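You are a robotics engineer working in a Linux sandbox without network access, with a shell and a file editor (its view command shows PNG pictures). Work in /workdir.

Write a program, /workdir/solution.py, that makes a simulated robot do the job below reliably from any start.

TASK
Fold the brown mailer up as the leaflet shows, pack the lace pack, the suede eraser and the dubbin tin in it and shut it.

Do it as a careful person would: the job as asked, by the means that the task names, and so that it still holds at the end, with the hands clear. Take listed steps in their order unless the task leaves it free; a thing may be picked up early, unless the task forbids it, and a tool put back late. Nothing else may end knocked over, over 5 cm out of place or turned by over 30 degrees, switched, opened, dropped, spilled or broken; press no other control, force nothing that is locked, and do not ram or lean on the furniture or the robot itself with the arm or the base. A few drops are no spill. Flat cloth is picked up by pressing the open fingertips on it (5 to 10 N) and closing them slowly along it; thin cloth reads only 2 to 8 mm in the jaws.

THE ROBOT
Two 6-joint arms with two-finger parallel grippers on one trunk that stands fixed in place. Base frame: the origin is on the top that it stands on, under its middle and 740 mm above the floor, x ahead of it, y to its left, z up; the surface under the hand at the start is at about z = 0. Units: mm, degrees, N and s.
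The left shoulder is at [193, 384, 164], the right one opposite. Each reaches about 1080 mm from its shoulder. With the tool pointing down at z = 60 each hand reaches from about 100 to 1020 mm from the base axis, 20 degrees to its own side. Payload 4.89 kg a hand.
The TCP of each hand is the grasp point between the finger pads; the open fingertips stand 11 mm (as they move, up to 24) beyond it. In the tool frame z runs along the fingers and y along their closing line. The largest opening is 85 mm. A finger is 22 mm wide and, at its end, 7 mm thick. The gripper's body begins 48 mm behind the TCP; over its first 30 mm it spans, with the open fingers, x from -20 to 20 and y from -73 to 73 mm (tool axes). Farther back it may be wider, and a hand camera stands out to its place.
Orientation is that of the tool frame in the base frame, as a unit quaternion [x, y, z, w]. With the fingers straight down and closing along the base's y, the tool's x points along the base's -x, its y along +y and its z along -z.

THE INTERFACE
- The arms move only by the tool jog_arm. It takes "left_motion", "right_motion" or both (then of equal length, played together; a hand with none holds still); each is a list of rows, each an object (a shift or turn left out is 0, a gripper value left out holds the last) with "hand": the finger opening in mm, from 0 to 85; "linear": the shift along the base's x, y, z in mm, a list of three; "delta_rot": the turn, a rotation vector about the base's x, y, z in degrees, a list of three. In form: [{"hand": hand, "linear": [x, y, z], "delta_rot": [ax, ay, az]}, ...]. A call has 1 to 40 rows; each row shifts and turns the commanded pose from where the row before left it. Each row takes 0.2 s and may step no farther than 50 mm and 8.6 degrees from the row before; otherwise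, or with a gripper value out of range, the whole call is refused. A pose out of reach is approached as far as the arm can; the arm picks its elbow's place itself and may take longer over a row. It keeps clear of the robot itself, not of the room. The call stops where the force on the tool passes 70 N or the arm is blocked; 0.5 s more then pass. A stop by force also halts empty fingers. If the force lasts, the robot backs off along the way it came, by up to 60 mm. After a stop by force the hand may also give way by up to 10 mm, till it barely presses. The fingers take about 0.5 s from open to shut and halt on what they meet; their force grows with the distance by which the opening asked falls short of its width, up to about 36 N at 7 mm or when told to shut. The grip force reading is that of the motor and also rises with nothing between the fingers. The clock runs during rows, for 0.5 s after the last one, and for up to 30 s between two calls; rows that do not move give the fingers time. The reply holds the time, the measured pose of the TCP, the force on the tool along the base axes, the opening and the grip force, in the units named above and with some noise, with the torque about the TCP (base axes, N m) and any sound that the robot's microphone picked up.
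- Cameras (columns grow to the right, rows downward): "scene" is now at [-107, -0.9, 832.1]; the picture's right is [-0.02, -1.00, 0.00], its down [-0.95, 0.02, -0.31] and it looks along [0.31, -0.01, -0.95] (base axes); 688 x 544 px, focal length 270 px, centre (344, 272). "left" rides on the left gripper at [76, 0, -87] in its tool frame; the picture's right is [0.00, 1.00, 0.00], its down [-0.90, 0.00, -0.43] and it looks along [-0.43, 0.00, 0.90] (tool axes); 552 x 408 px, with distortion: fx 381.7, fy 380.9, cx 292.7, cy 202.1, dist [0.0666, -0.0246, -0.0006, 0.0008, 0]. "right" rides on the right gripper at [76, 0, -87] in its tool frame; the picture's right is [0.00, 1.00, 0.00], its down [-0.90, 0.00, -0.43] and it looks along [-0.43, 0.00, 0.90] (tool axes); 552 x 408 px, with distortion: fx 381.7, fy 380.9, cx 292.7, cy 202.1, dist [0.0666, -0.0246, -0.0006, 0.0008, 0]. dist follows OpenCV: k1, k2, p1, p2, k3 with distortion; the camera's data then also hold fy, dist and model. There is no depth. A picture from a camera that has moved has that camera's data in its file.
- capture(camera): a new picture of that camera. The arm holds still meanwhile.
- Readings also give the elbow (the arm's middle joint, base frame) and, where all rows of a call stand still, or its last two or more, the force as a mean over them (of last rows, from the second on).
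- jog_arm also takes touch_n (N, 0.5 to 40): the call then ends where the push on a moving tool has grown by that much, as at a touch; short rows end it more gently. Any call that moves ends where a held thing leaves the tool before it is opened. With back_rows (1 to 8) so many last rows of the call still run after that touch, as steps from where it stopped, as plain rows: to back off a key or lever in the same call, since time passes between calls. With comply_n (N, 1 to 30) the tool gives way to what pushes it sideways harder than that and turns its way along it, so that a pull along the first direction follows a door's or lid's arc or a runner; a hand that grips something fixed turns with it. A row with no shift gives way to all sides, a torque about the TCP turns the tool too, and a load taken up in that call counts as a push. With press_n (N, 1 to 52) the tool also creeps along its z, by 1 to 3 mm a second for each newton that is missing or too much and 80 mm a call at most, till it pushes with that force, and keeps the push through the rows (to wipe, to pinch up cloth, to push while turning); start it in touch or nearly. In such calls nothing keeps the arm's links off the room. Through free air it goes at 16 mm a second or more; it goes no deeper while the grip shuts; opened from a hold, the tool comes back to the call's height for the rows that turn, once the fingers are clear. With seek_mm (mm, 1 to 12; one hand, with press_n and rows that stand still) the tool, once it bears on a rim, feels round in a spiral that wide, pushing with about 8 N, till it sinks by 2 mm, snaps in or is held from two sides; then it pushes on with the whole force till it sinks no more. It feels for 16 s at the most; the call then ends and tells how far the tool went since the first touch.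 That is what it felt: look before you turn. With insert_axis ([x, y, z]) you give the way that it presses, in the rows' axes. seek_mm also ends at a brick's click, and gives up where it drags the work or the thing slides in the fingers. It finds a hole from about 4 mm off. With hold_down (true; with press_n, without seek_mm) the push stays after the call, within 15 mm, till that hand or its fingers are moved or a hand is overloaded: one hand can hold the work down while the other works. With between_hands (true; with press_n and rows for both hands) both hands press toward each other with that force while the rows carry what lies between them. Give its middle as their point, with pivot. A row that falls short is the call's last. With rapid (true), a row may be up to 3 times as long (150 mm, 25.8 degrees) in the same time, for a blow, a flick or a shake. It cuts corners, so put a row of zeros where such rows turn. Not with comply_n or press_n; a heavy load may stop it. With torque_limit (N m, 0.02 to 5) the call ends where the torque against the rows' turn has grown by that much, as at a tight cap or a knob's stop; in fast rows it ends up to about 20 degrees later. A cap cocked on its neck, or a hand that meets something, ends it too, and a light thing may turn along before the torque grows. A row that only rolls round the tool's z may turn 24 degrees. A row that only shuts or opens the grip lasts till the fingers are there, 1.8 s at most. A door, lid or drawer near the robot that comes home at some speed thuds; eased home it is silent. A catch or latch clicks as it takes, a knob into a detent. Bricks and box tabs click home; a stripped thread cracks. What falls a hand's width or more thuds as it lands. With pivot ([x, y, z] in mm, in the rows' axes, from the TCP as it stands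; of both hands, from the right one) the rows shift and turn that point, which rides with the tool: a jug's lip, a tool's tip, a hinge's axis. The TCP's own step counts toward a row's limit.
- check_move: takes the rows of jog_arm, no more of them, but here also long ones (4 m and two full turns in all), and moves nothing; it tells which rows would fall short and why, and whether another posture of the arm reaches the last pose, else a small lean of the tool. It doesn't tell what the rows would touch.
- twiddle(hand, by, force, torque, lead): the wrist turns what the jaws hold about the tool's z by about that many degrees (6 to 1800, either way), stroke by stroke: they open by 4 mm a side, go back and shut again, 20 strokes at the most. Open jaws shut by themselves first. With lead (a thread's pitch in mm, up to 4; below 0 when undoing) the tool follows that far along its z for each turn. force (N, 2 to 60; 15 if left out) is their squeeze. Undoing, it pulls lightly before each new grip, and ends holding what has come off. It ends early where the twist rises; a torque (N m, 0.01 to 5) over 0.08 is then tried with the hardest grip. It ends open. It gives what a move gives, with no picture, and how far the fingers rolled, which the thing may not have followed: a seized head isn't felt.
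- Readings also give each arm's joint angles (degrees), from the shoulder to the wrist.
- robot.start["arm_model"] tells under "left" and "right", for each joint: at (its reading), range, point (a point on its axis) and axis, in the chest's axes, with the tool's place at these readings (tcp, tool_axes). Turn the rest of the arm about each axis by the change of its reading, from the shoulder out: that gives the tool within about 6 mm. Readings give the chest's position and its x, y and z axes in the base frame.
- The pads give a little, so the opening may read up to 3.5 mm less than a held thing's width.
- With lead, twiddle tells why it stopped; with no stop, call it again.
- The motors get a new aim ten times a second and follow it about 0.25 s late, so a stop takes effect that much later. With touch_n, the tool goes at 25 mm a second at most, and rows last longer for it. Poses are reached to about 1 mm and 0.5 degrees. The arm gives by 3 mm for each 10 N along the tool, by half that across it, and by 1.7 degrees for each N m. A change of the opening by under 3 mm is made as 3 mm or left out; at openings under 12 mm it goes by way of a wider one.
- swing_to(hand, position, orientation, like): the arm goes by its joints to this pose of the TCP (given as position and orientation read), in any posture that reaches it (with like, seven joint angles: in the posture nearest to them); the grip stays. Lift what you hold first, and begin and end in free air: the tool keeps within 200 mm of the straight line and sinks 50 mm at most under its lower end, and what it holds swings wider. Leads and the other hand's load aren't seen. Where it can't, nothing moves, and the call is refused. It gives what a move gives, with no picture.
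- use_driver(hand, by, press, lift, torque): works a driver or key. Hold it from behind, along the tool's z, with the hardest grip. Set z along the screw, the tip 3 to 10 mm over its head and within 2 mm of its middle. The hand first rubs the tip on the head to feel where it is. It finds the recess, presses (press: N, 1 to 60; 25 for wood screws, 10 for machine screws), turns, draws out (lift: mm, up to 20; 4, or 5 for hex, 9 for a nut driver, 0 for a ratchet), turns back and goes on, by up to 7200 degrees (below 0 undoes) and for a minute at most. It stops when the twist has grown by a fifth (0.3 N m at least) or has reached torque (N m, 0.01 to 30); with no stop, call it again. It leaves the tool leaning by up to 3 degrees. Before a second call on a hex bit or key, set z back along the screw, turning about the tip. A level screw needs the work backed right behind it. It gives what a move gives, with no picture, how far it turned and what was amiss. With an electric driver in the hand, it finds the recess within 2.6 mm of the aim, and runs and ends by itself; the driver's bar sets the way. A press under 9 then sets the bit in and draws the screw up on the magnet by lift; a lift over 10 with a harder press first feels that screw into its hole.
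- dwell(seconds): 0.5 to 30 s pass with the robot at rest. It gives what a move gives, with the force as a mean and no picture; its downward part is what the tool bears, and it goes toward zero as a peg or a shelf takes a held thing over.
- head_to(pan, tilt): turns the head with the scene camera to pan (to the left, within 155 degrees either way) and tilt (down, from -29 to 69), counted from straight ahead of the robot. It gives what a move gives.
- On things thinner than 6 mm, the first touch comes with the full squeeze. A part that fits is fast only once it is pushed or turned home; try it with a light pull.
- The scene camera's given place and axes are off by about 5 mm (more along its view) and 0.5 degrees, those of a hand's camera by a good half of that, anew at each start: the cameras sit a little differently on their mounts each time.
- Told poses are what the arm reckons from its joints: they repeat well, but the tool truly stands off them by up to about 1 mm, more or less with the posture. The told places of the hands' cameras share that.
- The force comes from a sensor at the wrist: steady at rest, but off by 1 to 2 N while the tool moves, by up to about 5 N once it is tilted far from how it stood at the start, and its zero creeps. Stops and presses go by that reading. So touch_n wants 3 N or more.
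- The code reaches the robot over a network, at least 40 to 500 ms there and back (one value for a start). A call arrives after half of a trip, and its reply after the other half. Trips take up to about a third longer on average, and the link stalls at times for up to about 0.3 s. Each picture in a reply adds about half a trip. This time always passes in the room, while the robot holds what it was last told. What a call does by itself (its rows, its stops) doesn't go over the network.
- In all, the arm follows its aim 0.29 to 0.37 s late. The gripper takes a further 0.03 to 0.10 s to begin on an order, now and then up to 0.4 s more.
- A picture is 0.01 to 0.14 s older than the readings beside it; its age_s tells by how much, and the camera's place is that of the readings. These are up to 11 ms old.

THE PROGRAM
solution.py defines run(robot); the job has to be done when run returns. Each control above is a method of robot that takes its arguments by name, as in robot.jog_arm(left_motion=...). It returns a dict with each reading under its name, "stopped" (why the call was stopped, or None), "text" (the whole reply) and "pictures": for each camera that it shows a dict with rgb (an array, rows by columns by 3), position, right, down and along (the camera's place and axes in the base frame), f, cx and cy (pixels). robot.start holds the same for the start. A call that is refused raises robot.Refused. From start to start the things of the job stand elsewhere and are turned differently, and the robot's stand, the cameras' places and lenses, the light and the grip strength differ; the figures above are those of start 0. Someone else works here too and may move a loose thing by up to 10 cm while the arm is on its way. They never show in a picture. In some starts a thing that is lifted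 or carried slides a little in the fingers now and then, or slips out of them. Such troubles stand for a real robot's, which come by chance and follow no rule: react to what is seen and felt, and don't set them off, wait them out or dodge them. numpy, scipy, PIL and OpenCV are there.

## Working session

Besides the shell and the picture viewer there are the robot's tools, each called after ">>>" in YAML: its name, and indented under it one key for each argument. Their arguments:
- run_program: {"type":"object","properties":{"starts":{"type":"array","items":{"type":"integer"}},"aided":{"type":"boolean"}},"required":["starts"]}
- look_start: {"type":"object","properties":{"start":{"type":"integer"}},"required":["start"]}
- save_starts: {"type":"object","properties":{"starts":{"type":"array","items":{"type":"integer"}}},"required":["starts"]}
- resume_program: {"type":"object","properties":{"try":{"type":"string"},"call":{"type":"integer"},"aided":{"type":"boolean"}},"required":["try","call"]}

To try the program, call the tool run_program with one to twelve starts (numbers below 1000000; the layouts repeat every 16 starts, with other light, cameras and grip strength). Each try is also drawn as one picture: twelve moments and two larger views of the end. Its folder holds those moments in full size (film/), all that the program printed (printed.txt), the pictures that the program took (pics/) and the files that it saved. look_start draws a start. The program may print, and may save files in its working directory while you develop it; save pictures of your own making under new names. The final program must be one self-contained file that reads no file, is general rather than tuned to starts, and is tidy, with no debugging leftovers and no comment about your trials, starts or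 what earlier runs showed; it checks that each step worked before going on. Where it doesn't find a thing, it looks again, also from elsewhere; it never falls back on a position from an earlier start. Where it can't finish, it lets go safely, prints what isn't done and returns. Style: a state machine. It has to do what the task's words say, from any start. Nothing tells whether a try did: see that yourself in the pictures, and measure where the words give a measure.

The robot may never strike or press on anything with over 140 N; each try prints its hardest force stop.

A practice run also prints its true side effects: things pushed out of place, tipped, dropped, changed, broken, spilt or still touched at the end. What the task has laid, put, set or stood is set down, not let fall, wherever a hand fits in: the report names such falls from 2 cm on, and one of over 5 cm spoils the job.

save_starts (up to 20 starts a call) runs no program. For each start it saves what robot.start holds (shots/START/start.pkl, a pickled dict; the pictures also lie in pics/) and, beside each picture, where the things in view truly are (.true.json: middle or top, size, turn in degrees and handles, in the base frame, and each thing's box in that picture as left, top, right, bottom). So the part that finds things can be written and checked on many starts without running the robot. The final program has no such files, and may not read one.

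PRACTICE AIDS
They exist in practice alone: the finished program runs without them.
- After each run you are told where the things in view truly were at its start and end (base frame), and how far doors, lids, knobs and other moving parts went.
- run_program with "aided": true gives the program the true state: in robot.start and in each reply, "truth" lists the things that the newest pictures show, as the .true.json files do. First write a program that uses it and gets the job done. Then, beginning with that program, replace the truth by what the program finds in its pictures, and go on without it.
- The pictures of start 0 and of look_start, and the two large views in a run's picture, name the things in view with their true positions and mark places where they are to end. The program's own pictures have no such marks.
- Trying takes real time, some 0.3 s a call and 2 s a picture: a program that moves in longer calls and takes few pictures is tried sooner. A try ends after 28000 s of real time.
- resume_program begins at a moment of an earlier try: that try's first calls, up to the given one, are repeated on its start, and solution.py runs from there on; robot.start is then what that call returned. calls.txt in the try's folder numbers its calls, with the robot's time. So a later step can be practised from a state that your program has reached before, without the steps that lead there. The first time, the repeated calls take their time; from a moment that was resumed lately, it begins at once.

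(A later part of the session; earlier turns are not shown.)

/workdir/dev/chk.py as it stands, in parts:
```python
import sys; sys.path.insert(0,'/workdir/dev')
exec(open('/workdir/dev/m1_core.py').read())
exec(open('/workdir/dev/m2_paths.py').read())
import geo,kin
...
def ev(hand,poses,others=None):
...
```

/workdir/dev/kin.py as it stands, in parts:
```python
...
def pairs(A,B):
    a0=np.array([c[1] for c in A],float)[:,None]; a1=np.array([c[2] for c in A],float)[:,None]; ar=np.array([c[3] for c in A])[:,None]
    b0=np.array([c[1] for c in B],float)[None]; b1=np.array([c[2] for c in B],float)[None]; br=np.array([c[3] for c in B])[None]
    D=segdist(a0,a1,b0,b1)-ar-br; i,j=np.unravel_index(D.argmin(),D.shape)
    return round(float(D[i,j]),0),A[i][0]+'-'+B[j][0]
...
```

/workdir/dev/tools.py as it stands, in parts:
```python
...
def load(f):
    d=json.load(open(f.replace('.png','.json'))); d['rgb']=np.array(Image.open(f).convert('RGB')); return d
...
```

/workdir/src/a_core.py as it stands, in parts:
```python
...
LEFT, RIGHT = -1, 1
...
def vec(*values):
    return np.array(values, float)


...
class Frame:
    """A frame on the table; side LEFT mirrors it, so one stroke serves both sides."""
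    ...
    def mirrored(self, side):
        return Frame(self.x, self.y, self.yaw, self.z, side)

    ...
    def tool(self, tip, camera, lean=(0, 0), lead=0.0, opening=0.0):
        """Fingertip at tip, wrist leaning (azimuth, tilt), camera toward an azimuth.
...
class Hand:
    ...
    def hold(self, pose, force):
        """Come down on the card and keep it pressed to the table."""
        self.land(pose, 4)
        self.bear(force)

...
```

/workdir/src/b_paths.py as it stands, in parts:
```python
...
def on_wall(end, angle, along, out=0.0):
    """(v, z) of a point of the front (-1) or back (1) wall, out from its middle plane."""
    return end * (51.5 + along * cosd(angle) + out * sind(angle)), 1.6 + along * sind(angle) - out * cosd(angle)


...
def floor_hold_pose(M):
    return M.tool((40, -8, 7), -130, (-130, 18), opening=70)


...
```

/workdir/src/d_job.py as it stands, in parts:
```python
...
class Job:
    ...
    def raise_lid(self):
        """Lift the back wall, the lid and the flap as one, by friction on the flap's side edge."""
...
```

>>> run_program:
  starts: [0,3,14]
  aided: true

```text
start 0: the program ran to its end; ended at 687 s after 284 calls; force stops 0; side effects: none; picture: runs/045_start0/film.png
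truly, at the start (base frame, mm): brown mailer middle [152.0, -126.0, 2.0], turned -92.0 degrees; lace pack middle [188.0, 274.0, 12.0], turned -89.0 degrees; brown mailer inside top [156.0, -126.0, 3.0], turned -92.0 degrees; suede eraser middle [132.0, 271.0, 12.0], turned -84.0 degrees; dubbin tin middle [64.0, 267.0, 13.0], turned -87.0 degrees; mailer leaflet middle [542.0, -4.0, 133.0], turned -85.0 degrees; brown mailer left lid wing middle [332.0, -29.0, 2.0], turned to 0.0 degrees (shut 90.0, open 0.0); brown mailer left back ear middle [244.0, -22.0, 2.0], turned to 0.0 degrees (shut 90.0, open 0.0); orange t-shirt middle [351.0, 300.0, 30.0], its own corners (two of the hem, then the upper outer ends) [[274.0, 321.0, 2.0], [340.0, 271.0, 4.0], [339.0, 214.0, 1.0], [296.0, 389.0, 1.0]], the middle of its top edge [450.0, 275.0, 9.0], 18% lying open; brown mailer tuck flap middle [412.0, -137.0, 2.0], turned to -0.0 degrees (shut 90.0, open 0.0); brown mailer lid middle [329.0, -133.0, 2.0], turned to -0.0 degrees (shut 90.0, open 0.0); brown mailer left inner wall middle [161.0, 81.0, 2.0], turned to 0.0 degrees (shut 90.0, open 0.0); brown mailer left wall top middle [159.0, 41.0, 2.0], turned to 0.0 degrees (shut 90.0, open 0.0); brown mailer left outer wall middle [158.0, 0.0, 2.0], turned to -0.0 degrees (shut 90.0, open 0.0); brown mailer back wall middle [241.0, -129.0, 2.0], turned to -0.0 degrees (shut 90.0, open 0.0); door middle [664.0, 950.0, 259.0], turned to 0.0 degrees (shut 0.0, open 100.0)
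truly, at the end (base frame, mm): brown mailer middle [271.0, -75.0, 2.0], turned -93.0 degrees; lace pack middle [188.0, 274.0, 12.0], turned -89.0 degrees; brown mailer inside top [275.0, -75.0, 3.0], turned -93.0 degrees; suede eraser middle [132.0, 271.0, 12.0], turned -84.0 degrees; dubbin tin middle [64.0, 267.0, 13.0], turned -87.0 degrees; brown mailer right lid wing middle [329.0, -183.0, 125.0], turned to 0.0 degrees (shut 90.0, open 0.0); brown mailer tuck flap middle [342.0, -79.0, 209.0], turned to 0.7 degrees (shut 90.0, open 0.0); brown mailer left lid wing middle [341.0, 26.0, 125.0], turned to -0.0 degrees (shut 90.0, open 0.0); orange t-shirt middle [351.0, 300.0, 30.0], its own corners (two of the hem, then the upper outer ends) [[274.0, 321.0, 2.0], [340.0, 271.0, 4.0], [339.0, 214.0, 1.0], [296.0, 389.0, 1.0]], the middle of its top edge [450.0, 275.0, 9.0], 18% lying open; brown mailer left inner wall middle [283.0, 127.0, 35.0], turned to 0.3 degrees (shut 90.0, open 0.0); brown mailer lid middle [335.0, -78.0, 126.0], turned to 1.4 degrees (shut 90.0, open 0.0); brown mailer right back ear middle [301.0, -172.0, 40.0], turned to 63.0 degrees (shut 90.0, open 0.0); yellow t-shirt middle [317.0, -507.0, 30.0], its own corners (two of the hem, then the upper outer ends) [[283.0, -579.0, 2.0], [343.0, -523.0, 4.0], [399.0, -533.0, 1.0], [220.0, -545.0, 1.0]], the middle of its top edge [359.0, -414.0, 9.0], 18% lying open; brown mailer right inner wall middle [259.0, -281.0, 2.0], turned to 0.1 degrees (shut 90.0, open 0.0); brown mailer left wall top middle [281.0, 89.0, 23.0], turned to 0.5 degrees (shut 90.0, open 0.0); brown mailer right wall top middle [261.0, -241.0, 2.0], turned to 0.4 degrees (shut 90.0, open 0.0)
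truly, parts that move: brown mailer left lid wing turns from 90 (shut) to 0 (open) degrees: 0 at the start, 0 to 0 on the way, -0 at the end; brown mailer left back ear turns from 90 (shut) to 0 (open) degrees: 0 at the start, -29.1 to 63.9 on the way, 60.6 at the end; brown mailer tuck flap turns from 90 (shut) to 0 (open) degrees: -0 at the start, -0.4 to 2 on the way, 0.7 at the end; brown mailer lid turns from 90 (shut) to 0 (open) degrees: -0 at the start, -0.1 to 10.3 on the way, 1.4 at the end; brown mailer left inner wall turns from 90 (shut) to 0 (open) degrees: 0 at the start, 0 to 0.4 on the way, 0.3 at the end; brown mailer left wall top turns from 90 (shut) to 0 (open) degrees: 0 at the start, 0 to 2.3 on the way, 0.5 at the end; brown mailer left outer wall turns from 90 (shut) to 0 (open) degrees: -0 at the start, -0.2 to 12.8 on the way, 11.8 at the end; brown mailer back wall turns from 90 (shut) to 0 (open) degrees: -0 at the start, -0 to 149.5 on the way, 83.6 at the end
[15] 24s find the mailer: M[ 152 -126] -92 
  [32] stop: stopped in row 2 (right hand): the held thing left the tool; the commanded pose is now the
[36] 82s raise the lid: M[ 151 -124] -93 BW=38
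[44] 102s make room round the mailer: M[ 204 -113] -93 BW=35
[59] 138s make room round the mailer: M[ 205 -111] -84 BW=35
[79] 191s fold the back wall: M[ 205 -107] -85 BW=82 LBE=-12 RBE=-12
[88] 213s move the mailer out: M[271 -82] -72 BW=83 LBE=-12 RBE=-12
[115] 272s raise the front wall: M[275 -83] -74 BW=82 FW=25 LBE=-12 RBE=-12
[134] 315s fold the front wall: M[276 -77] -74 BW=81 FW=86 LBE=-12 LFE=-17 RBE=-12 RFE=-17
[155] 373s fold the ears in: M[295 -75] -93 BW=79 FW=86 LBE=-12 LFE=-17 RBE=63 RFE=86
[172] 423s fold the ears in: M[295 -74] -93 BW=75 FW=87 LBE=64 LFE=86 RBE=63 RFE=86
[181] 448s start an outer wall: M[295 -76] -93 BW=70 FW=87 LBE=64 LFE=86 RBE=63 RFE=86
lock an inner wall: the tab did not click
[207] 512s lock an inner wall: M[288 -75] -93 BW=84 FW=86 LBE=62 LFE=86 RBE=63 RFE=86
lock an inner wall: the tab did not click
[232] 569s lock an inner wall: M[283 -74] -93 BW=84 FW=86 LBE=61 LFE=86 RBE=63 RFE=86
lock an inner wall: the tab did not click
[257] 626s lock an inner wall: M[277 -74] -93 BW=84 FW=85 LBE=61 LFE=86 RBE=63 RFE=85
lock an inner wall: the tab did not click
[283] 684s lock an inner wall: M[271 -75] -93 BW=84 FW=85 LBE=61 LFE=86 RBE=63 RFE=85
Could not lock an inner wall: the tab did not click.
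Not done: lock an inner wall, start an outer wall, lock an inner wall, set the box ready, pack the lace pack, pack the suede eraser, pack the dubbin tin, fold a wing, fold a wing, fold the tuck flap, shut the lid.

start 3: the program ran to its end; ended at 766 s after 317 calls; force stops 0; side effects: none; picture: runs/045_start3/film.png
truly, at the start (base frame, mm): brown mailer middle [162.0, -84.0, 2.0], turned -58.0 degrees; lace pack middle [153.0, 246.0, 12.0], turned -101.0 degrees; brown mailer inside top [165.0, -82.0, 3.0], turned -58.0 degrees; suede eraser middle [98.0, 255.0, 12.0], turned -96.0 degrees; dubbin tin middle [31.0, 265.0, 13.0], turned -99.0 degrees; brown mailer tuck flap middle [383.0, 52.0, 2.0], turned to -0.0 degrees (shut 90.0, open 0.0); mailer leaflet middle [558.0, -74.0, 133.0], turned -95.0 degrees; brown mailer lid middle [312.0, 8.0, 2.0], turned to -0.0 degrees (shut 90.0, open 0.0); brown mailer left lid wing middle [256.0, 97.0, 2.0], turned to 0.0 degrees (shut 90.0, open 0.0); brown mailer right lid wing middle [366.0, -81.0, 2.0], turned to 0.0 degrees (shut 90.0, open 0.0); brown mailer back wall middle [238.0, -37.0, 2.0], turned to -0.0 degrees (shut 90.0, open 0.0); brown mailer left back ear middle [180.0, 54.0, 2.0], turned to 0.0 degrees (shut 90.0, open 0.0); orange t-shirt middle [351.0, 300.0, 30.0], its own corners (two of the hem, then the upper outer ends) [[274.0, 321.0, 2.0], [340.0, 271.0, 4.0], [339.0, 214.0, 1.0], [296.0, 389.0, 1.0]], the middle of its top edge [450.0, 275.0, 9.0], 18% lying open; brown mailer right back ear middle [293.0, -130.0, 2.0], turned to 0.0 degrees (shut 90.0, open 0.0); brown mailer left outer wall middle [96.0, 23.0, 2.0], turned to -0.0 degrees (shut 90.0,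 open 0.0); brown mailer right outer wall middle [228.0, -191.0, 2.0], turned to -0.0 degrees (shut 90.0, open 0.0)
truly, at the end (base frame, mm): brown mailer middle [270.0, -74.0, 2.0], turned -94.0 degrees; lace pack middle [153.0, 246.0, 12.0], turned -101.0 degrees; brown mailer inside top [274.0, -75.0, 3.0], turned -94.0 degrees; suede eraser middle [98.0, 255.0, 12.0], turned -96.0 degrees; dubbin tin middle [31.0, 265.0, 13.0], turned -99.0 degrees; brown mailer right lid wing middle [328.0, -183.0, 125.0], turned to -0.1 degrees (shut 90.0, open 0.0); brown mailer tuck flap middle [342.0, -79.0, 209.0], turned to 0.6 degrees (shut 90.0, open 0.0); brown mailer left lid wing middle [342.0, 26.0, 125.0], turned to -0.1 degrees (shut 90.0, open 0.0); orange t-shirt middle [351.0, 300.0, 30.0], its own corners (two of the hem, then the upper outer ends) [[274.0, 321.0, 2.0], [340.0, 271.0, 4.0], [339.0, 214.0, 1.0], [296.0, 389.0, 1.0]], the middle of its top edge [450.0, 275.0, 9.0], 18% lying open; brown mailer left inner wall middle [283.0, 127.0, 36.0], turned to 0.1 degrees (shut 90.0, open 0.0); brown mailer lid middle [335.0, -78.0, 126.0], turned to 1.4 degrees (shut 90.0, open 0.0); brown mailer right back ear middle [300.0, -172.0, 40.0], turned to 63.1 degrees (shut 90.0, open 0.0); brown mailer right inner wall middle [258.0, -281.0, 2.0], turned to 0.3 degrees (shut 90.0, open 0.0); yellow t-shirt middle [317.0, -507.0, 30.0], its own corners (two of the hem, then the upper outer ends) [[283.0, -579.0, 2.0], [343.0, -523.0, 4.0], [399.0, -533.0, 1.0], [220.0, -545.0, 1.0]], the middle of its top edge [359.0, -414.0, 9.0], 18% lying open; brown mailer left wall top middle [281.0, 89.0, 24.0], turned to 0.5 degrees (shut 90.0, open 0.0); brown mailer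 right wall top middle [260.0, -241.0, 2.0], turned to 0.5 degrees (shut 90.0, open 0.0)
truly, parts that move: brown mailer tuck flap turns from 90 (shut) to 0 (open) degrees: -0 at the start, -0.8 to 2.1 on the way, 0.6 at the end; brown mailer lid turns from 90 (shut) to 0 (open) degrees: -0 at the start, -0.3 to 10.2 on the way, 1.4 at the end; brown mailer left lid wing turns from 90 (shut) to 0 (open) degrees: 0 at the start, -0.2 to 0 on the way, -0.1 at the end; brown mailer right lid wing turns from 90 (shut) to 0 (open) degrees: 0 at the start, -0.1 to 0 on the way, -0.1 at the end; brown mailer back wall turns from 90 (shut) to 0 (open) degrees: -0 at the start, -0 to 149.5 on the way, 83.4 at the end; brown mailer left back ear turns from 90 (shut) to 0 (open) degrees: 0 at the start, -29.1 to 62.5 on the way, 59.1 at the end; brown mailer right back ear turns from 90 (shut) to 0 (open) degrees: 0 at the start, -29.1 to 63.4 on the way, 63.1 at the end; brown mailer left outer wall turns from 90 (shut) to 0 (open) degrees: -0 at the start, -0.2 to 12.1 on the way, 11.2 at the end
[11] 19s find the mailer: M[162 -84] -58 
  [28] stop: stopped in row 3 (right hand): the held thing left the tool; the commanded pose is now the
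[31] 75s raise the lid: M[157 -83] -59 
  [55] stop: stopped in row 3 (right hand): the held thing left the tool; the commanded pose is now the
[58] 136s raise the lid: M[152 -81] -60 BW=39
[65] 155s make room round the mailer: M[ 207 -100] -57 BW=36
[72] 172s make room round the mailer: M[ 210 -110] -56 BW=36
[84] 205s make room round the mailer: M[ 220 -121] -83 BW=37
[91] 222s make room round the mailer: M[ 213 -115] -83 BW=37
[111] 273s fold the back wall: M[ 212 -111] -84 BW=82 LBE=-12 RBE=-12
[120] 294s move the mailer out: M[275 -84] -72 BW=83 LBE=-12 RBE=-12
[147] 353s raise the front wall: M[280 -84] -74 BW=82 FW=24 LBE=-12 RBE=-12
[166] 396s fold the front wall: M[282 -79] -74 BW=81 FW=86 LBE=-12 LFE=-17 RBE=-12 RFE=-17
[188] 454s fold the ears in: M[295 -75] -93 BW=78 FW=86 LBE=-12 LFE=-17 RBE=63 RFE=86
[206] 505s fold the ears in: M[296 -75] -93 BW=75 FW=87 LBE=62 LFE=87 RBE=63 RFE=86
[215] 530s start an outer wall: M[295 -74] -93 BW=69 FW=87 LBE=62 LFE=86 RBE=63 RFE=86
lock an inner wall: the tab did not click
[241] 594s lock an inner wall: M[289 -74] -93 BW=84 FW=86 LBE=60 LFE=87 RBE=63 RFE=86
lock an inner wall: the tab did not click
[266] 650s lock an inner wall: M[284 -73] -93 BW=84 FW=86 LBE=60 LFE=87 RBE=63 RFE=86
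lock an inner wall: the tab did not click
[291] 706s lock an inner wall: M[276 -73] -93 BW=83 FW=85 LBE=60 LFE=87 RBE=63 RFE=86
lock an inner wall: the tab did not click
[316] 763s lock an inner wall: M[270 -74] -94 BW=83 FW=85 LBE=59 LFE=87 RBE=63 RFE=86
Could not lock an inner wall: the tab did not click.
Not done: lock an inner wall, start an outer wall, lock an inner wall, set the box ready, pack the lace pack, pack the suede eraser, pack the dubbin tin, fold a wing, fold a wing, fold the tuck flap, shut the lid.

start 14: the program ran to its end; ended at 922 s after 342 calls; force stops 0; side effects: none; picture: runs/045_start14/film.png
truly, at the start (base frame, mm): brown mailer middle [147.0, -128.0, 2.0], turned -128.0 degrees; lace pack middle [189.0, 243.0, 12.0], turned -92.0 degrees; brown mailer inside top [150.0, -131.0, 3.0], turned -128.0 degrees; suede eraser middle [133.0, 243.0, 12.0], turned -87.0 degrees; dubbin tin middle [65.0, 243.0, 13.0], turned -90.0 degrees; mailer leaflet middle [569.0, -101.0, 133.0], turned -93.0 degrees; orange t-shirt middle [351.0, 300.0, 30.0], its own corners (two of the hem, then the upper outer ends) [[274.0, 321.0, 2.0], [340.0, 271.0, 4.0], [339.0, 214.0, 1.0], [296.0, 389.0, 1.0]], the middle of its top edge [450.0, 275.0, 9.0], 18% lying open; brown mailer left lid wing middle [350.0, -152.0, 2.0], turned to 0.0 degrees (shut 90.0, open 0.0); brown mailer left back ear middle [282.0, -96.0, 2.0], turned to 0.0 degrees (shut 90.0, open 0.0); brown mailer left inner wall middle [273.0, 35.0, 2.0], turned to 0.0 degrees (shut 90.0, open 0.0)
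truly, at the end (base frame, mm): brown mailer middle [325.0, -76.0, 2.0], turned -94.0 degrees; lace pack middle [189.0, 243.0, 12.0], turned -92.0 degrees; brown mailer inside top [329.0, -76.0, 3.0], turned -94.0 degrees; suede eraser middle [133.0, 243.0, 12.0], turned -87.0 degrees; dubbin tin middle [65.0, 243.0, 13.0], turned -90.0 degrees; brown mailer right lid wing middle [379.0, -184.0, 125.0], turned to -0.0 degrees (shut 90.0, open 0.0); brown mailer tuck flap middle [397.0, -80.0, 209.0], turned to -9.0 degrees (shut 90.0, open 0.0); brown mailer left lid wing middle [392.0, 25.0, 125.0], turned to -0.0 degrees (shut 90.0, open 0.0); orange t-shirt middle [351.0, 300.0, 30.0], its own corners (two of the hem, then the upper outer ends) [[274.0, 321.0, 2.0], [340.0, 271.0, 4.0], [339.0, 214.0, 1.0], [296.0, 389.0, 1.0]], the middle of its top edge [450.0, 275.0, 9.0], 18% lying open; brown mailer left inner wall middle [337.0, 127.0, 29.0], turned to 0.2 degrees (shut 90.0, open 0.0); brown mailer right inner wall middle [312.0, -282.0, 2.0], turned to 0.3 degrees (shut 90.0, open 0.0); brown mailer right back ear middle [353.0, -173.0, 39.0], turned to 61.9 degrees (shut 90.0, open 0.0); brown mailer lid middle [386.0, -80.0, 126.0], turned to 1.1 degrees (shut 90.0, open 0.0); brown mailer right wall top middle [314.0, -242.0, 2.0], turned to 0.4 degrees (shut 90.0, open 0.0); yellow t-shirt middle [317.0, -507.0, 30.0], its own corners (two of the hem, then the upper outer ends) [[283.0, -579.0, 2.0], [343.0, -523.0, 4.0], [399.0, -533.0, 1.0], [220.0, -545.0, 1.0]], the middle of its top edge [359.0, -414.0, 9.0], 18% lying open; brown mailer left wall top middle [335.0, 89.0, 20.0], turned to 0.5 degrees (shut 90.0, open 0.0)
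truly, parts that move: brown mailer left lid wing turns from 90 (shut) to 0 (open) degrees: 0 at the start, 0 to 0 on the way, -0 at the end; brown mailer left back ear turns from 90 (shut) to 0 (open) degrees: 0 at the start, -33.3 to 64.2 on the way, 60 at the end; brown mailer left inner wall turns from 90 (shut) to 0 (open) degrees: 0 at the start, -0.1 to 0.3 on the way, 0.2 at the end; brown mailer left outer wall turns from 90 (shut) to 0 (open) degrees: -0 at the start, -0.2 to 6.4 on the way, 6.2 at the end; brown mailer left wall top turns from 90 (shut) to 0 (open) degrees: 0 at the start, -0.1 to 2.2 on the way, 0.5 at the end; brown mailer back wall turns from 90 (shut) to 0 (open) degrees: -0 at the start, -0 to 150 on the way, 85.1 at the end; brown mailer left front ear turns from 90 (shut) to 0 (open) degrees: -0 at the start, -45.1 to 90 on the way, 84.5 at the end; brown mailer front wall turns from 90 (shut) to 0 (open) degrees: -0 at the start, -0 to 152.5 on the way, 86.2 at the end
[13] 24s find the mailer: M[ 147 -128] -128 
  [36] stop: stopped in row 3 (right hand): the held thing left the tool; the commanded pose is now the
[39] 95s raise the lid: M[ 149 -127] -129 tilt16 BW=17
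  [58] stop: stopped in row 3 (right hand): the held thing left the tool; the commanded pose is now the
[61] 156s raise the lid: M[ 150 -125] -129 tilt21 BW=21
  [82] stop: stopped in row 3 (right hand): the held thing left the tool; the commanded pose is now the
[85] 220s raise the lid: M[ 150 -121] -130 tilt21 BW=25
[93] 242s make room round the mailer: M[ 192 -115] -132 BW=25 TF=-12
[100] 261s make room round the mailer: M[ 206 -114] -133 BW=26 TF=-12
[115] 309s make room round the mailer: M[ 213 -106] -86 tilt9 BW=27
[136] 368s fold the back wall: M[ 212 -100] -86 BW=83 TF=-12 LBE=-14 RBE=-14
[145] 392s move the mailer out: M[295 -75] -72 BW=85 TF=-10 LBE=-14 RBE=-14
[169] 455s raise the front wall: M[299 -75] -74 BW=84 FW=25 TF=-10 LBE=-14 RBE=-14
[189] 504s fold the front wall: M[301 -70] -74 BW=83 FW=88 TF=-10 LBE=-14 LFE=-21 RBE=-14 RFE=-21
[210] 567s fold the ears in: M[295 -75] -93 BW=81 FW=88 TF=-10 LBE=-14 LFE=-21 RBE=62 RFE=85
[228] 623s fold the ears in: M[296 -73] -93 BW=77 FW=88 TF=-10 LBE=64 LFE=86 RBE=62 RFE=85
[237] 651s start an outer wall: M[296 -75] -93 BW=71 FW=88 TF=-10 LBE=64 LFE=86 RBE=62 RFE=85
lock an inner wall: the tab did not click
[264] 723s lock an inner wall: M[304 -74] -93 BW=85 FW=88 TF=-9 LBE=62 LFE=86 RBE=62 RFE=85
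lock an inner wall: the tab did not click
[289] 787s lock an inner wall: M[311 -74] -93 BW=85 FW=87 TF=-9 LBE=61 LFE=86 RBE=62 RFE=85
lock an inner wall: the tab did not click
[314] 850s lock an inner wall: M[318 -74] -93 BW=85 FW=86 TF=-9 LBE=61 LFE=86 RBE=62 RFE=85
lock an inner wall: the tab did not click
[341] 918s lock an inner wall: M[325 -76] -94 BW=85 FW=86 TF=-9 LBE=60 LFE=84 RBE=62 RFE=85
Could not lock an inner wall: the tab did not click.
Not done: lock an inner wall, start an outer wall, lock an inner wall, set the box ready, pack the lace pack, pack the suede eraser, pack the dubbin tin, fold a wing, fold a wing, fold the tuck flap, shut the lid.
```

```bash
cd /workdir
ls runs/045_start0 | head; python3 - <<'EOF'
import pickle
for s in (0,14):
  L=pickle.load(open(f'runs/045_start{s}/looks.pkl','rb'))
  for l in L:
    t=l['seen'].get('left outer wall'); print(l['call'],l['kind'],l['tag'][:14],t and (t['now'],t['call']),sum(v['call']==l['call'] for v in l['seen'].values()),end=' | ')
  print()
EOF
grep -n "roll" runs/033_start0/printed.txt runs/040_start0/printed.txt runs/037_start0/printed.txt | cut -c1-200; sed -n 172,183p runs/045_start0/calls.txt; head -8 runs/037_start0/printed.txt | cut -c1-200
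```

```text
calls.txt
film
film.png
looks.pkl
pics
printed.txt
solution.py
4 survey find the maile (-0.0, 4) 16 | 6 calib find the maile (-0.0, 6) 16 | 8 calib find the maile (-0.0, 8) 16 | 10 calib find the maile (-0.0, 10) 16 | 15 look find the maile (-0.0, 15) 16 | 36 look raise the lid (0.1, 36) 16 | 44 look make room roun (0.0, 44) 16 | 59 look make room roun (0.0, 59) 16 | 79 look fold the back  (-0.0, 79) 16 | 88 look move the maile (-0.0, 88) 16 | 115 look raise the fron (-0.0, 111) 16 | 134 look fold the front (-0.0, 132) 16 | 155 look fold the ears  (0.4, 152) 16 | 172 look fold the ears  (0.1, 165) 16 | 181 look start an outer (0.1, 165) 16 | 207 look lock an inner  (12.8, 200) 16 | 232 look lock an inner  (12.3, 225) 16 | 257 look lock an inner  (12.3, 250) 16 | 283 look lock an inner  (11.8, 275) 16 | 
2 survey find the maile (-0.0, 2) 16 | 4 calib find the maile (-0.0, 4) 16 | 6 calib find the maile (-0.0, 6) 16 | 8 calib find the maile (-0.0, 8) 16 | 13 look find the maile (-0.0, 13) 16 | 39 look raise the lid (0.0, 39) 16 | 61 look raise the lid (0.0, 61) 16 | 85 look raise the lid (0.1, 85) 16 | 93 look make room roun (0.0, 93) 16 | 100 look make room roun (0.0, 100) 16 | 115 look make room roun (0.0, 112) 16 | 136 look fold the back  (-0.0, 136) 16 | 145 look move the maile (0.0, 145) 16 | 169 look raise the fron (0.0, 165) 16 | 189 look fold the front (-0.0, 187) 16 | 210 look fold the ears  (0.2, 207) 16 | 228 look fold the ears  (0.0, 221) 16 | 237 look start an outer (0.0, 221) 16 | 264 look lock an inner  (6.0, 256) 16 | 289 look lock an inner  (6.3, 282) 16 | 314 look lock an inner  (6.4, 307) 16 | 341 look lock an inner  (6.2, 333) 16 | 
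runs/033_start0/printed.txt:23:[54] roll 30 F [0.3 1.1 1.1] M[295.0, -62.0, 48.0] y-93.0 t29 | BW=75 FW=90 LBE=67 LFE=87 LOW=27 RFE=88
runs/033_start0/printed.txt:24:[55] rolled F [0.8 0.3 1.3] M[297.0, -30.0, 79.0] y-93.0 t60 | BW=69 FW=90 LBE=75 LFE=87 LOW=58 RFE=88
runs/033_start0/printed.txt:25:[58] rolled back F [-0.5  0.4  0.5] M[295.0, -75.0, 2.0] y-93.0 t0 | BW=71 FW=90 LBE=66 LFE=87 RBE=66 RFE=88
runs/033_start0/printed.txt:26:[60] rolled M[295.0, -75.0, 2.0] y-93.0 t0 | BW=71 FW=90 LBE=66 LFE=87 LOW=25 RFE=88
runs/040_start0/printed.txt:22:[31] roll 30 F [-0.8 -0.8  2.7] M[292.0, -3.0, 50.0] y-85.0 t29 | BW=84 FW=90 LBE=89 LFE=90 LIW=88 LOW=90 LWT=92 RBE=69 RFE=88 ROW=25
runs/040_start0/printed.txt:23:[32] rolled F [-1.1 -0.5  0.4] M[295.0, -34.0, 80.0] y-85.0 t60 | BW=87 FW=90 LBE=89 LFE=90 LIW=89 LOW=90 LWT=90 RBE=85 RFE=88 ROW=58
runs/040_start0/printed.txt:24:[35] rolled back F [ 1.  -0.7 -0.6] M[291.0, 9.0, 2.0] y-85.0 t0 | BW=88 FW=90 LBE=89 LFE=90 LIW=89 LOW=90 LWT=90 RBE=78 RFE=88 TF=1
runs/040_start0/printed.txt:25:[37] rolled M[291.0, 9.0, 2.0] y-85.0 t0 | BW=88 FW=90 LBE=89 LFE=90 LIW=89 LOW=90 LWT=90 RBE=78 RFE=88 TF=1
runs/037_start0/printed.txt:21:[35] roll 30 F [-0.7 -0.7  0.8] M[291.0, -1.0, 47.0] y-85.0 t30 | BW=81 FW=90 LBE=90 LFE=90 LIW=108 LOW=90 LWT=70 L=1 RBE=68 RFE=88 ROW=28
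runs/037_start0/printed.txt:22:[36] rolled F [-1.5 -1.   0.4] M[294.0, -33.0, 80.0] y-85.0 t60 | BW=80 FW=89 LBE=90 LFE=90 LIW=108 LOW=90 LWT=70 L=1 RBE=81 RFE=88 ROW=58
runs/037_start0/printed.txt:23:[39] rolled back F [1. 0. 1.] M[290.0, 11.0, 2.0] y-85.0 t0 | BW=80 FW=90 LBE=89 LFE=90 LIW=108 LOW=90 LWT=70 L=1 RFE=88 ROW=25 TF=1
runs/037_start0/printed.txt:24:[41] rolled M[290.0, 11.0, 2.0] y-85.0 t0 | BW=80 FW=90 LBE=89 LFE=90 LIW=108 LOW=90 LWT=70 L=1 RBE=66 RFE=88 ROW=25
172 422.7 s capture
173 427.5 s jog_arm
174 429.2 s jog_arm
175 430.6 s jog_arm
176 439.4 s jog_arm
177 441.1 s jog_arm
178 442.2 s jog_arm
179 444.2 s jog_arm
180 447.8 s jog_arm
181 447.8 s capture
182 451.9 s jog_arm
183 454.0 s jog_arm
[6] ('pinched', array(3.)) F [0.2 1.1 0.7] M[295.0, -75.0, 2.0] y-93.0 t0 | BW=73 FW=86 LBE=66 LFE=87 LOW=24 RFE=88
[7] upright F [-1.2  1.3  0. ] M[289.0, -74.0, 3.0] y-93.0 t1 | BW=86 FW=86 LBE=65 LFE=87 LOW=17 L=2 RFE=88 TF=1
[ 35.1  51.9 208.2]
[8] seated F [-0.8  1.3  1. ] M[289.0, -74.0, 2.0] y-93.0 t0 | BW=86 FW=86 LBE=65 LFE=87 LOW=15 L=2 RFE=88 TF=1
[9] flap M[289.0, -74.0, 2.0] y-93.0 t0 | BW=86 FW=86 LBE=65 LFE=87 L=2 RBE=66 RFE=88 TF=1
[11] (118, 122, 35, 85) F [0.8 0.  0.7] M[286.0, -76.0, 2.0] y-93.0 t0 | BW=85 FW=86 LBE=83 LFE=87 LIW=29 LOW=57 LWT=22 L=4 TF=1
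[12] (34, 80, 35, 68) F [1.  0.3 1.4] M[286.0, -75.0, 2.0] y-93.0 t0 | BW=85 FW=86 LBE=90 LFE=90 LIW=37 LOW=90 LWT=54 L=4 TF=1
[13] (59, 21, 0, 32) F [ 1.1 -0.3  1.4] M[285.0, -75.0, 2.0] y-93.0 t0 | BW=86 FW=86 LBE=90 LFE=90 LIW=59 LOW=90 LWT=98 L=2 TF=2
```

```bash
cd /workdir/dev && sed -i "s#^exec(open('/workdir/dev/m1_core.py').read())#exec(open('/workdir/src/a_core.py').read())#; s#^exec(open('/workdir/dev/m2_paths.py').read())#exec(open('/workdir/src/b_paths.py').read())#" chk.py && cat > t17.py <<'EOF'
from chk import *
for k,(c,yaw,_,_) in enumerate(geo.LAY):
    B=Frame(*c,yaw); M=B.mirrored(LEFT); hold=floor_hold_pose(B)
    def arc(a):
        way = vec(*on_wall(1, a, 193.5, 1.3)) - on_wall(1, 0, 193.5, 1.3)
        return M.tool(vec(70,248,.4)+vec(0,*way), 0, (0, np.interp(a, [15, 60], [0, 14])), lead=-11)
    o=[kin.pairs(kin.arm('left',arc(a).tcp,arc(a).axes,0)[1],kin.arm('right',hold.tcp,hold.axes,70)[1]) for a in (0,60,80,104)]
    print(k,c,yaw,ev('right',[hold]),'|',ev('left',[arc(a) for a in (0,50,104)]),o)
EOF
python3 t17.py; cd ..; sed -n 14,40p runs/045_start14/calls.txt | awk '{printf "%s:%s ",$1,$2}'; echo; sed -n 12,32p runs/045_start3/calls.txt | awk '{printf "%s:%s ",$1,$2}';echo; sed -n 16,37p runs/045_start0/calls.txt | awk '{printf "%s:%s ",$1,$2}'
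cat > dev/show.py <<'EOF'
import sys,pickle,cv2,numpy as np
def sheet(items,out,cols=4,scale=.6):
    ims=[]
    for im,tag in items:
        im=cv2.resize(np.ascontiguousarray(im),None,fx=scale,fy=scale,interpolation=cv2.INTER_AREA); cv2.putText(im,tag,(3,12),0,.42,(255,0,0)); ims.append(im)
    while len(ims)%cols: ims.append(ims[0]*0)
    cv2.imwrite(out,np.vstack([np.hstack(ims[i:i+cols]) for i in range(0,len(ims),cols)])[...,::-1])
def looks(run):
    L=pickle.load(open(f'/workdir/runs/{run}/looks.pkl','rb'))
    for l in L: l['pic']['rgb']=cv2.imdecode(l['pic']['rgb'],1); l['run']=run
    return L
if __name__=='__main__':
    L=looks(sys.argv[1]); idx=eval(sys.argv[2]) if len(sys.argv)>2 else range(len(L))
    sheet([(L[i]['pic']['rgb'],f"{i} {L[i]['kind']} {L[i]['tag']}") for i in idx],'/workdir/tmp/m.png',int(sys.argv[3]) if len(sys.argv)>3 else 4,float(sys.argv[4]) if len(sys.argv)>4 else .6)
EOF
python3 dev/show.py 045_start14 "[0,1,2,3,5,7,10,11,12,13,14,15,16,17,18,21]"
```

```text
0 (152, -126) -92 el152 s76 lf254 p42 | el122 s83 lf20 p106 [(159.0, 'link-link'), (131.0, 'link-w3'), (82.0, 'link-w3'), (35.0, 'link-w3')]
1 (160, -94) -93 el147 s80 lf247 p24 | el126 s83 lf12 p114 [(159.0, 'link-link'), (131.0, 'link-w3'), (82.0, 'link-w3'), (35.0, 'link-w3')]
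2 (153, -85) -69 el151 s80 lf252 p36 | el130 s84 lf49 p69 [(159.0, 'link-link'), (131.0, 'link-w3'), (82.0, 'link-w3'), (35.0, 'link-w3')]
3 (162, -84) -58 el153 s71 lf242 p57 | el137 s84 lf81 p68 [(159.0, 'link-link'), (131.0, 'link-w3'), (82.0, 'link-w3'), (35.0, 'link-w3')]
4 (137, -126) -79 el155 s58 lf269 p51 | el124 s84 lf50 p74 [(159.0, 'link-link'), (131.0, 'link-w3'), (82.0, 'link-w3'), (35.0, 'link-w3')]
5 (149, -125) -92 el152 s77 lf257 p40 | el123 s83 lf23 p103 [(159.0, 'link-link'), (131.0, 'link-w3'), (82.0, 'link-w3'), (35.0, 'link-w3')]
6 (167, -70) -126 el136 s83 lf244 p33 | el119 s82 lf9 p165 [(91.0, 'w2-w1'), (88.0, 'lamp-w1'), (81.0, 'lamp-w1'), (35.0, 'link-w3')]
7 (109, -130) -95 el151 s78 lf297 p25 | el123 s83 lf54 p70 [(159.0, 'link-link'), (131.0, 'link-w3'), (82.0, 'link-w3'), (35.0, 'link-w3')]
8 (174, -50) -82 el142 s80 lf233 p14 | el131 s83 lf4 p115 [(159.0, 'link-link'), (131.0, 'link-w3'), (82.0, 'link-w3'), (35.0, 'link-w3')]
9 (150, -106) -107 el146 s81 lf258 p19 | el122 s83 lf14 p129 [(159.0, 'link-link'), (131.0, 'link-w3'), (82.0, 'link-w3'), (35.0, 'link-w3')]
10 (101, -147) -99 el153 s70 lf305 p34 | el120 s83 lf57 p74 [(159.0, 'link-link'), (131.0, 'link-w3'), (82.0, 'link-w3'), (35.0, 'link-w3')]
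11 (130, -126) -83 el154 s64 lf276 p43 | el124 s84 lf51 p72 [(159.0, 'link-link'), (131.0, 'link-w3'), (82.0, 'link-w3'), (35.0, 'link-w3')]
12 (170, -10) -122 el128 s83 lf237 p14 | el126 s82 lf3 p171 [(90.0, 'w2-w1'), (90.0, 'lamp-w1'), (82.0, 'link-w3'), (35.0, 'link-w3')]
13 (145, -105) -70 el153 s65 lf260 p48 | el128 s84 lf55 p66 [(159.0, 'link-link'), (131.0, 'link-w3'), (82.0, 'link-w3'), (35.0, 'link-w3')]
14 (147, -128) -128 el145 s83 lf263 p30 | el113 s82 lf31 p152 [(97.0, 'w2-w1'), (87.0, 'lamp-w1'), (80.0, 'lamp-w1'), (35.0, 'link-w3')]
15 (165, -76) -104 el142 s81 lf243 p12 | el125 s83 lf2 p137 [(159.0, 'link-link'), (131.0, 'link-w3'), (82.0, 'link-w3'), (35.0, 'link-w3')]
14:29.1 15:33.1 16:36.0 17:40.7 18:44.6 19:45.8 20:50.7 21:52.3 22:53.7 23:54.9 24:56.1 25:57.3 26:58.5 27:59.7 28:68.7 29:77.7 30:79.9 31:81.3 32:82.7 33:84.1 34:87.2 35:88.7 36:90.2 37:92.2 38:95.2 39:95.6 40:100.0 
12:23.4 13:26.9 14:28.9 15:31.8 16:35.4 17:36.3 18:41.5 19:42.9 20:51.7 21:60.4 22:62.3 23:63.5 24:64.8 25:65.9 26:67.8 27:69.2 28:70.4 29:72.1 30:74.9 31:74.9 32:78.9 
16:27.8 17:31.5 18:33.5 19:37.3 20:40.9 21:41.9 22:47.1 23:48.4 24:49.4 25:58.2 26:67.0 27:68.9 28:70.2 29:71.5 30:72.7 31:74.8 32:76.0 33:77.2 34:79.4 35:82.1 36:82.2 37:87.0 
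```

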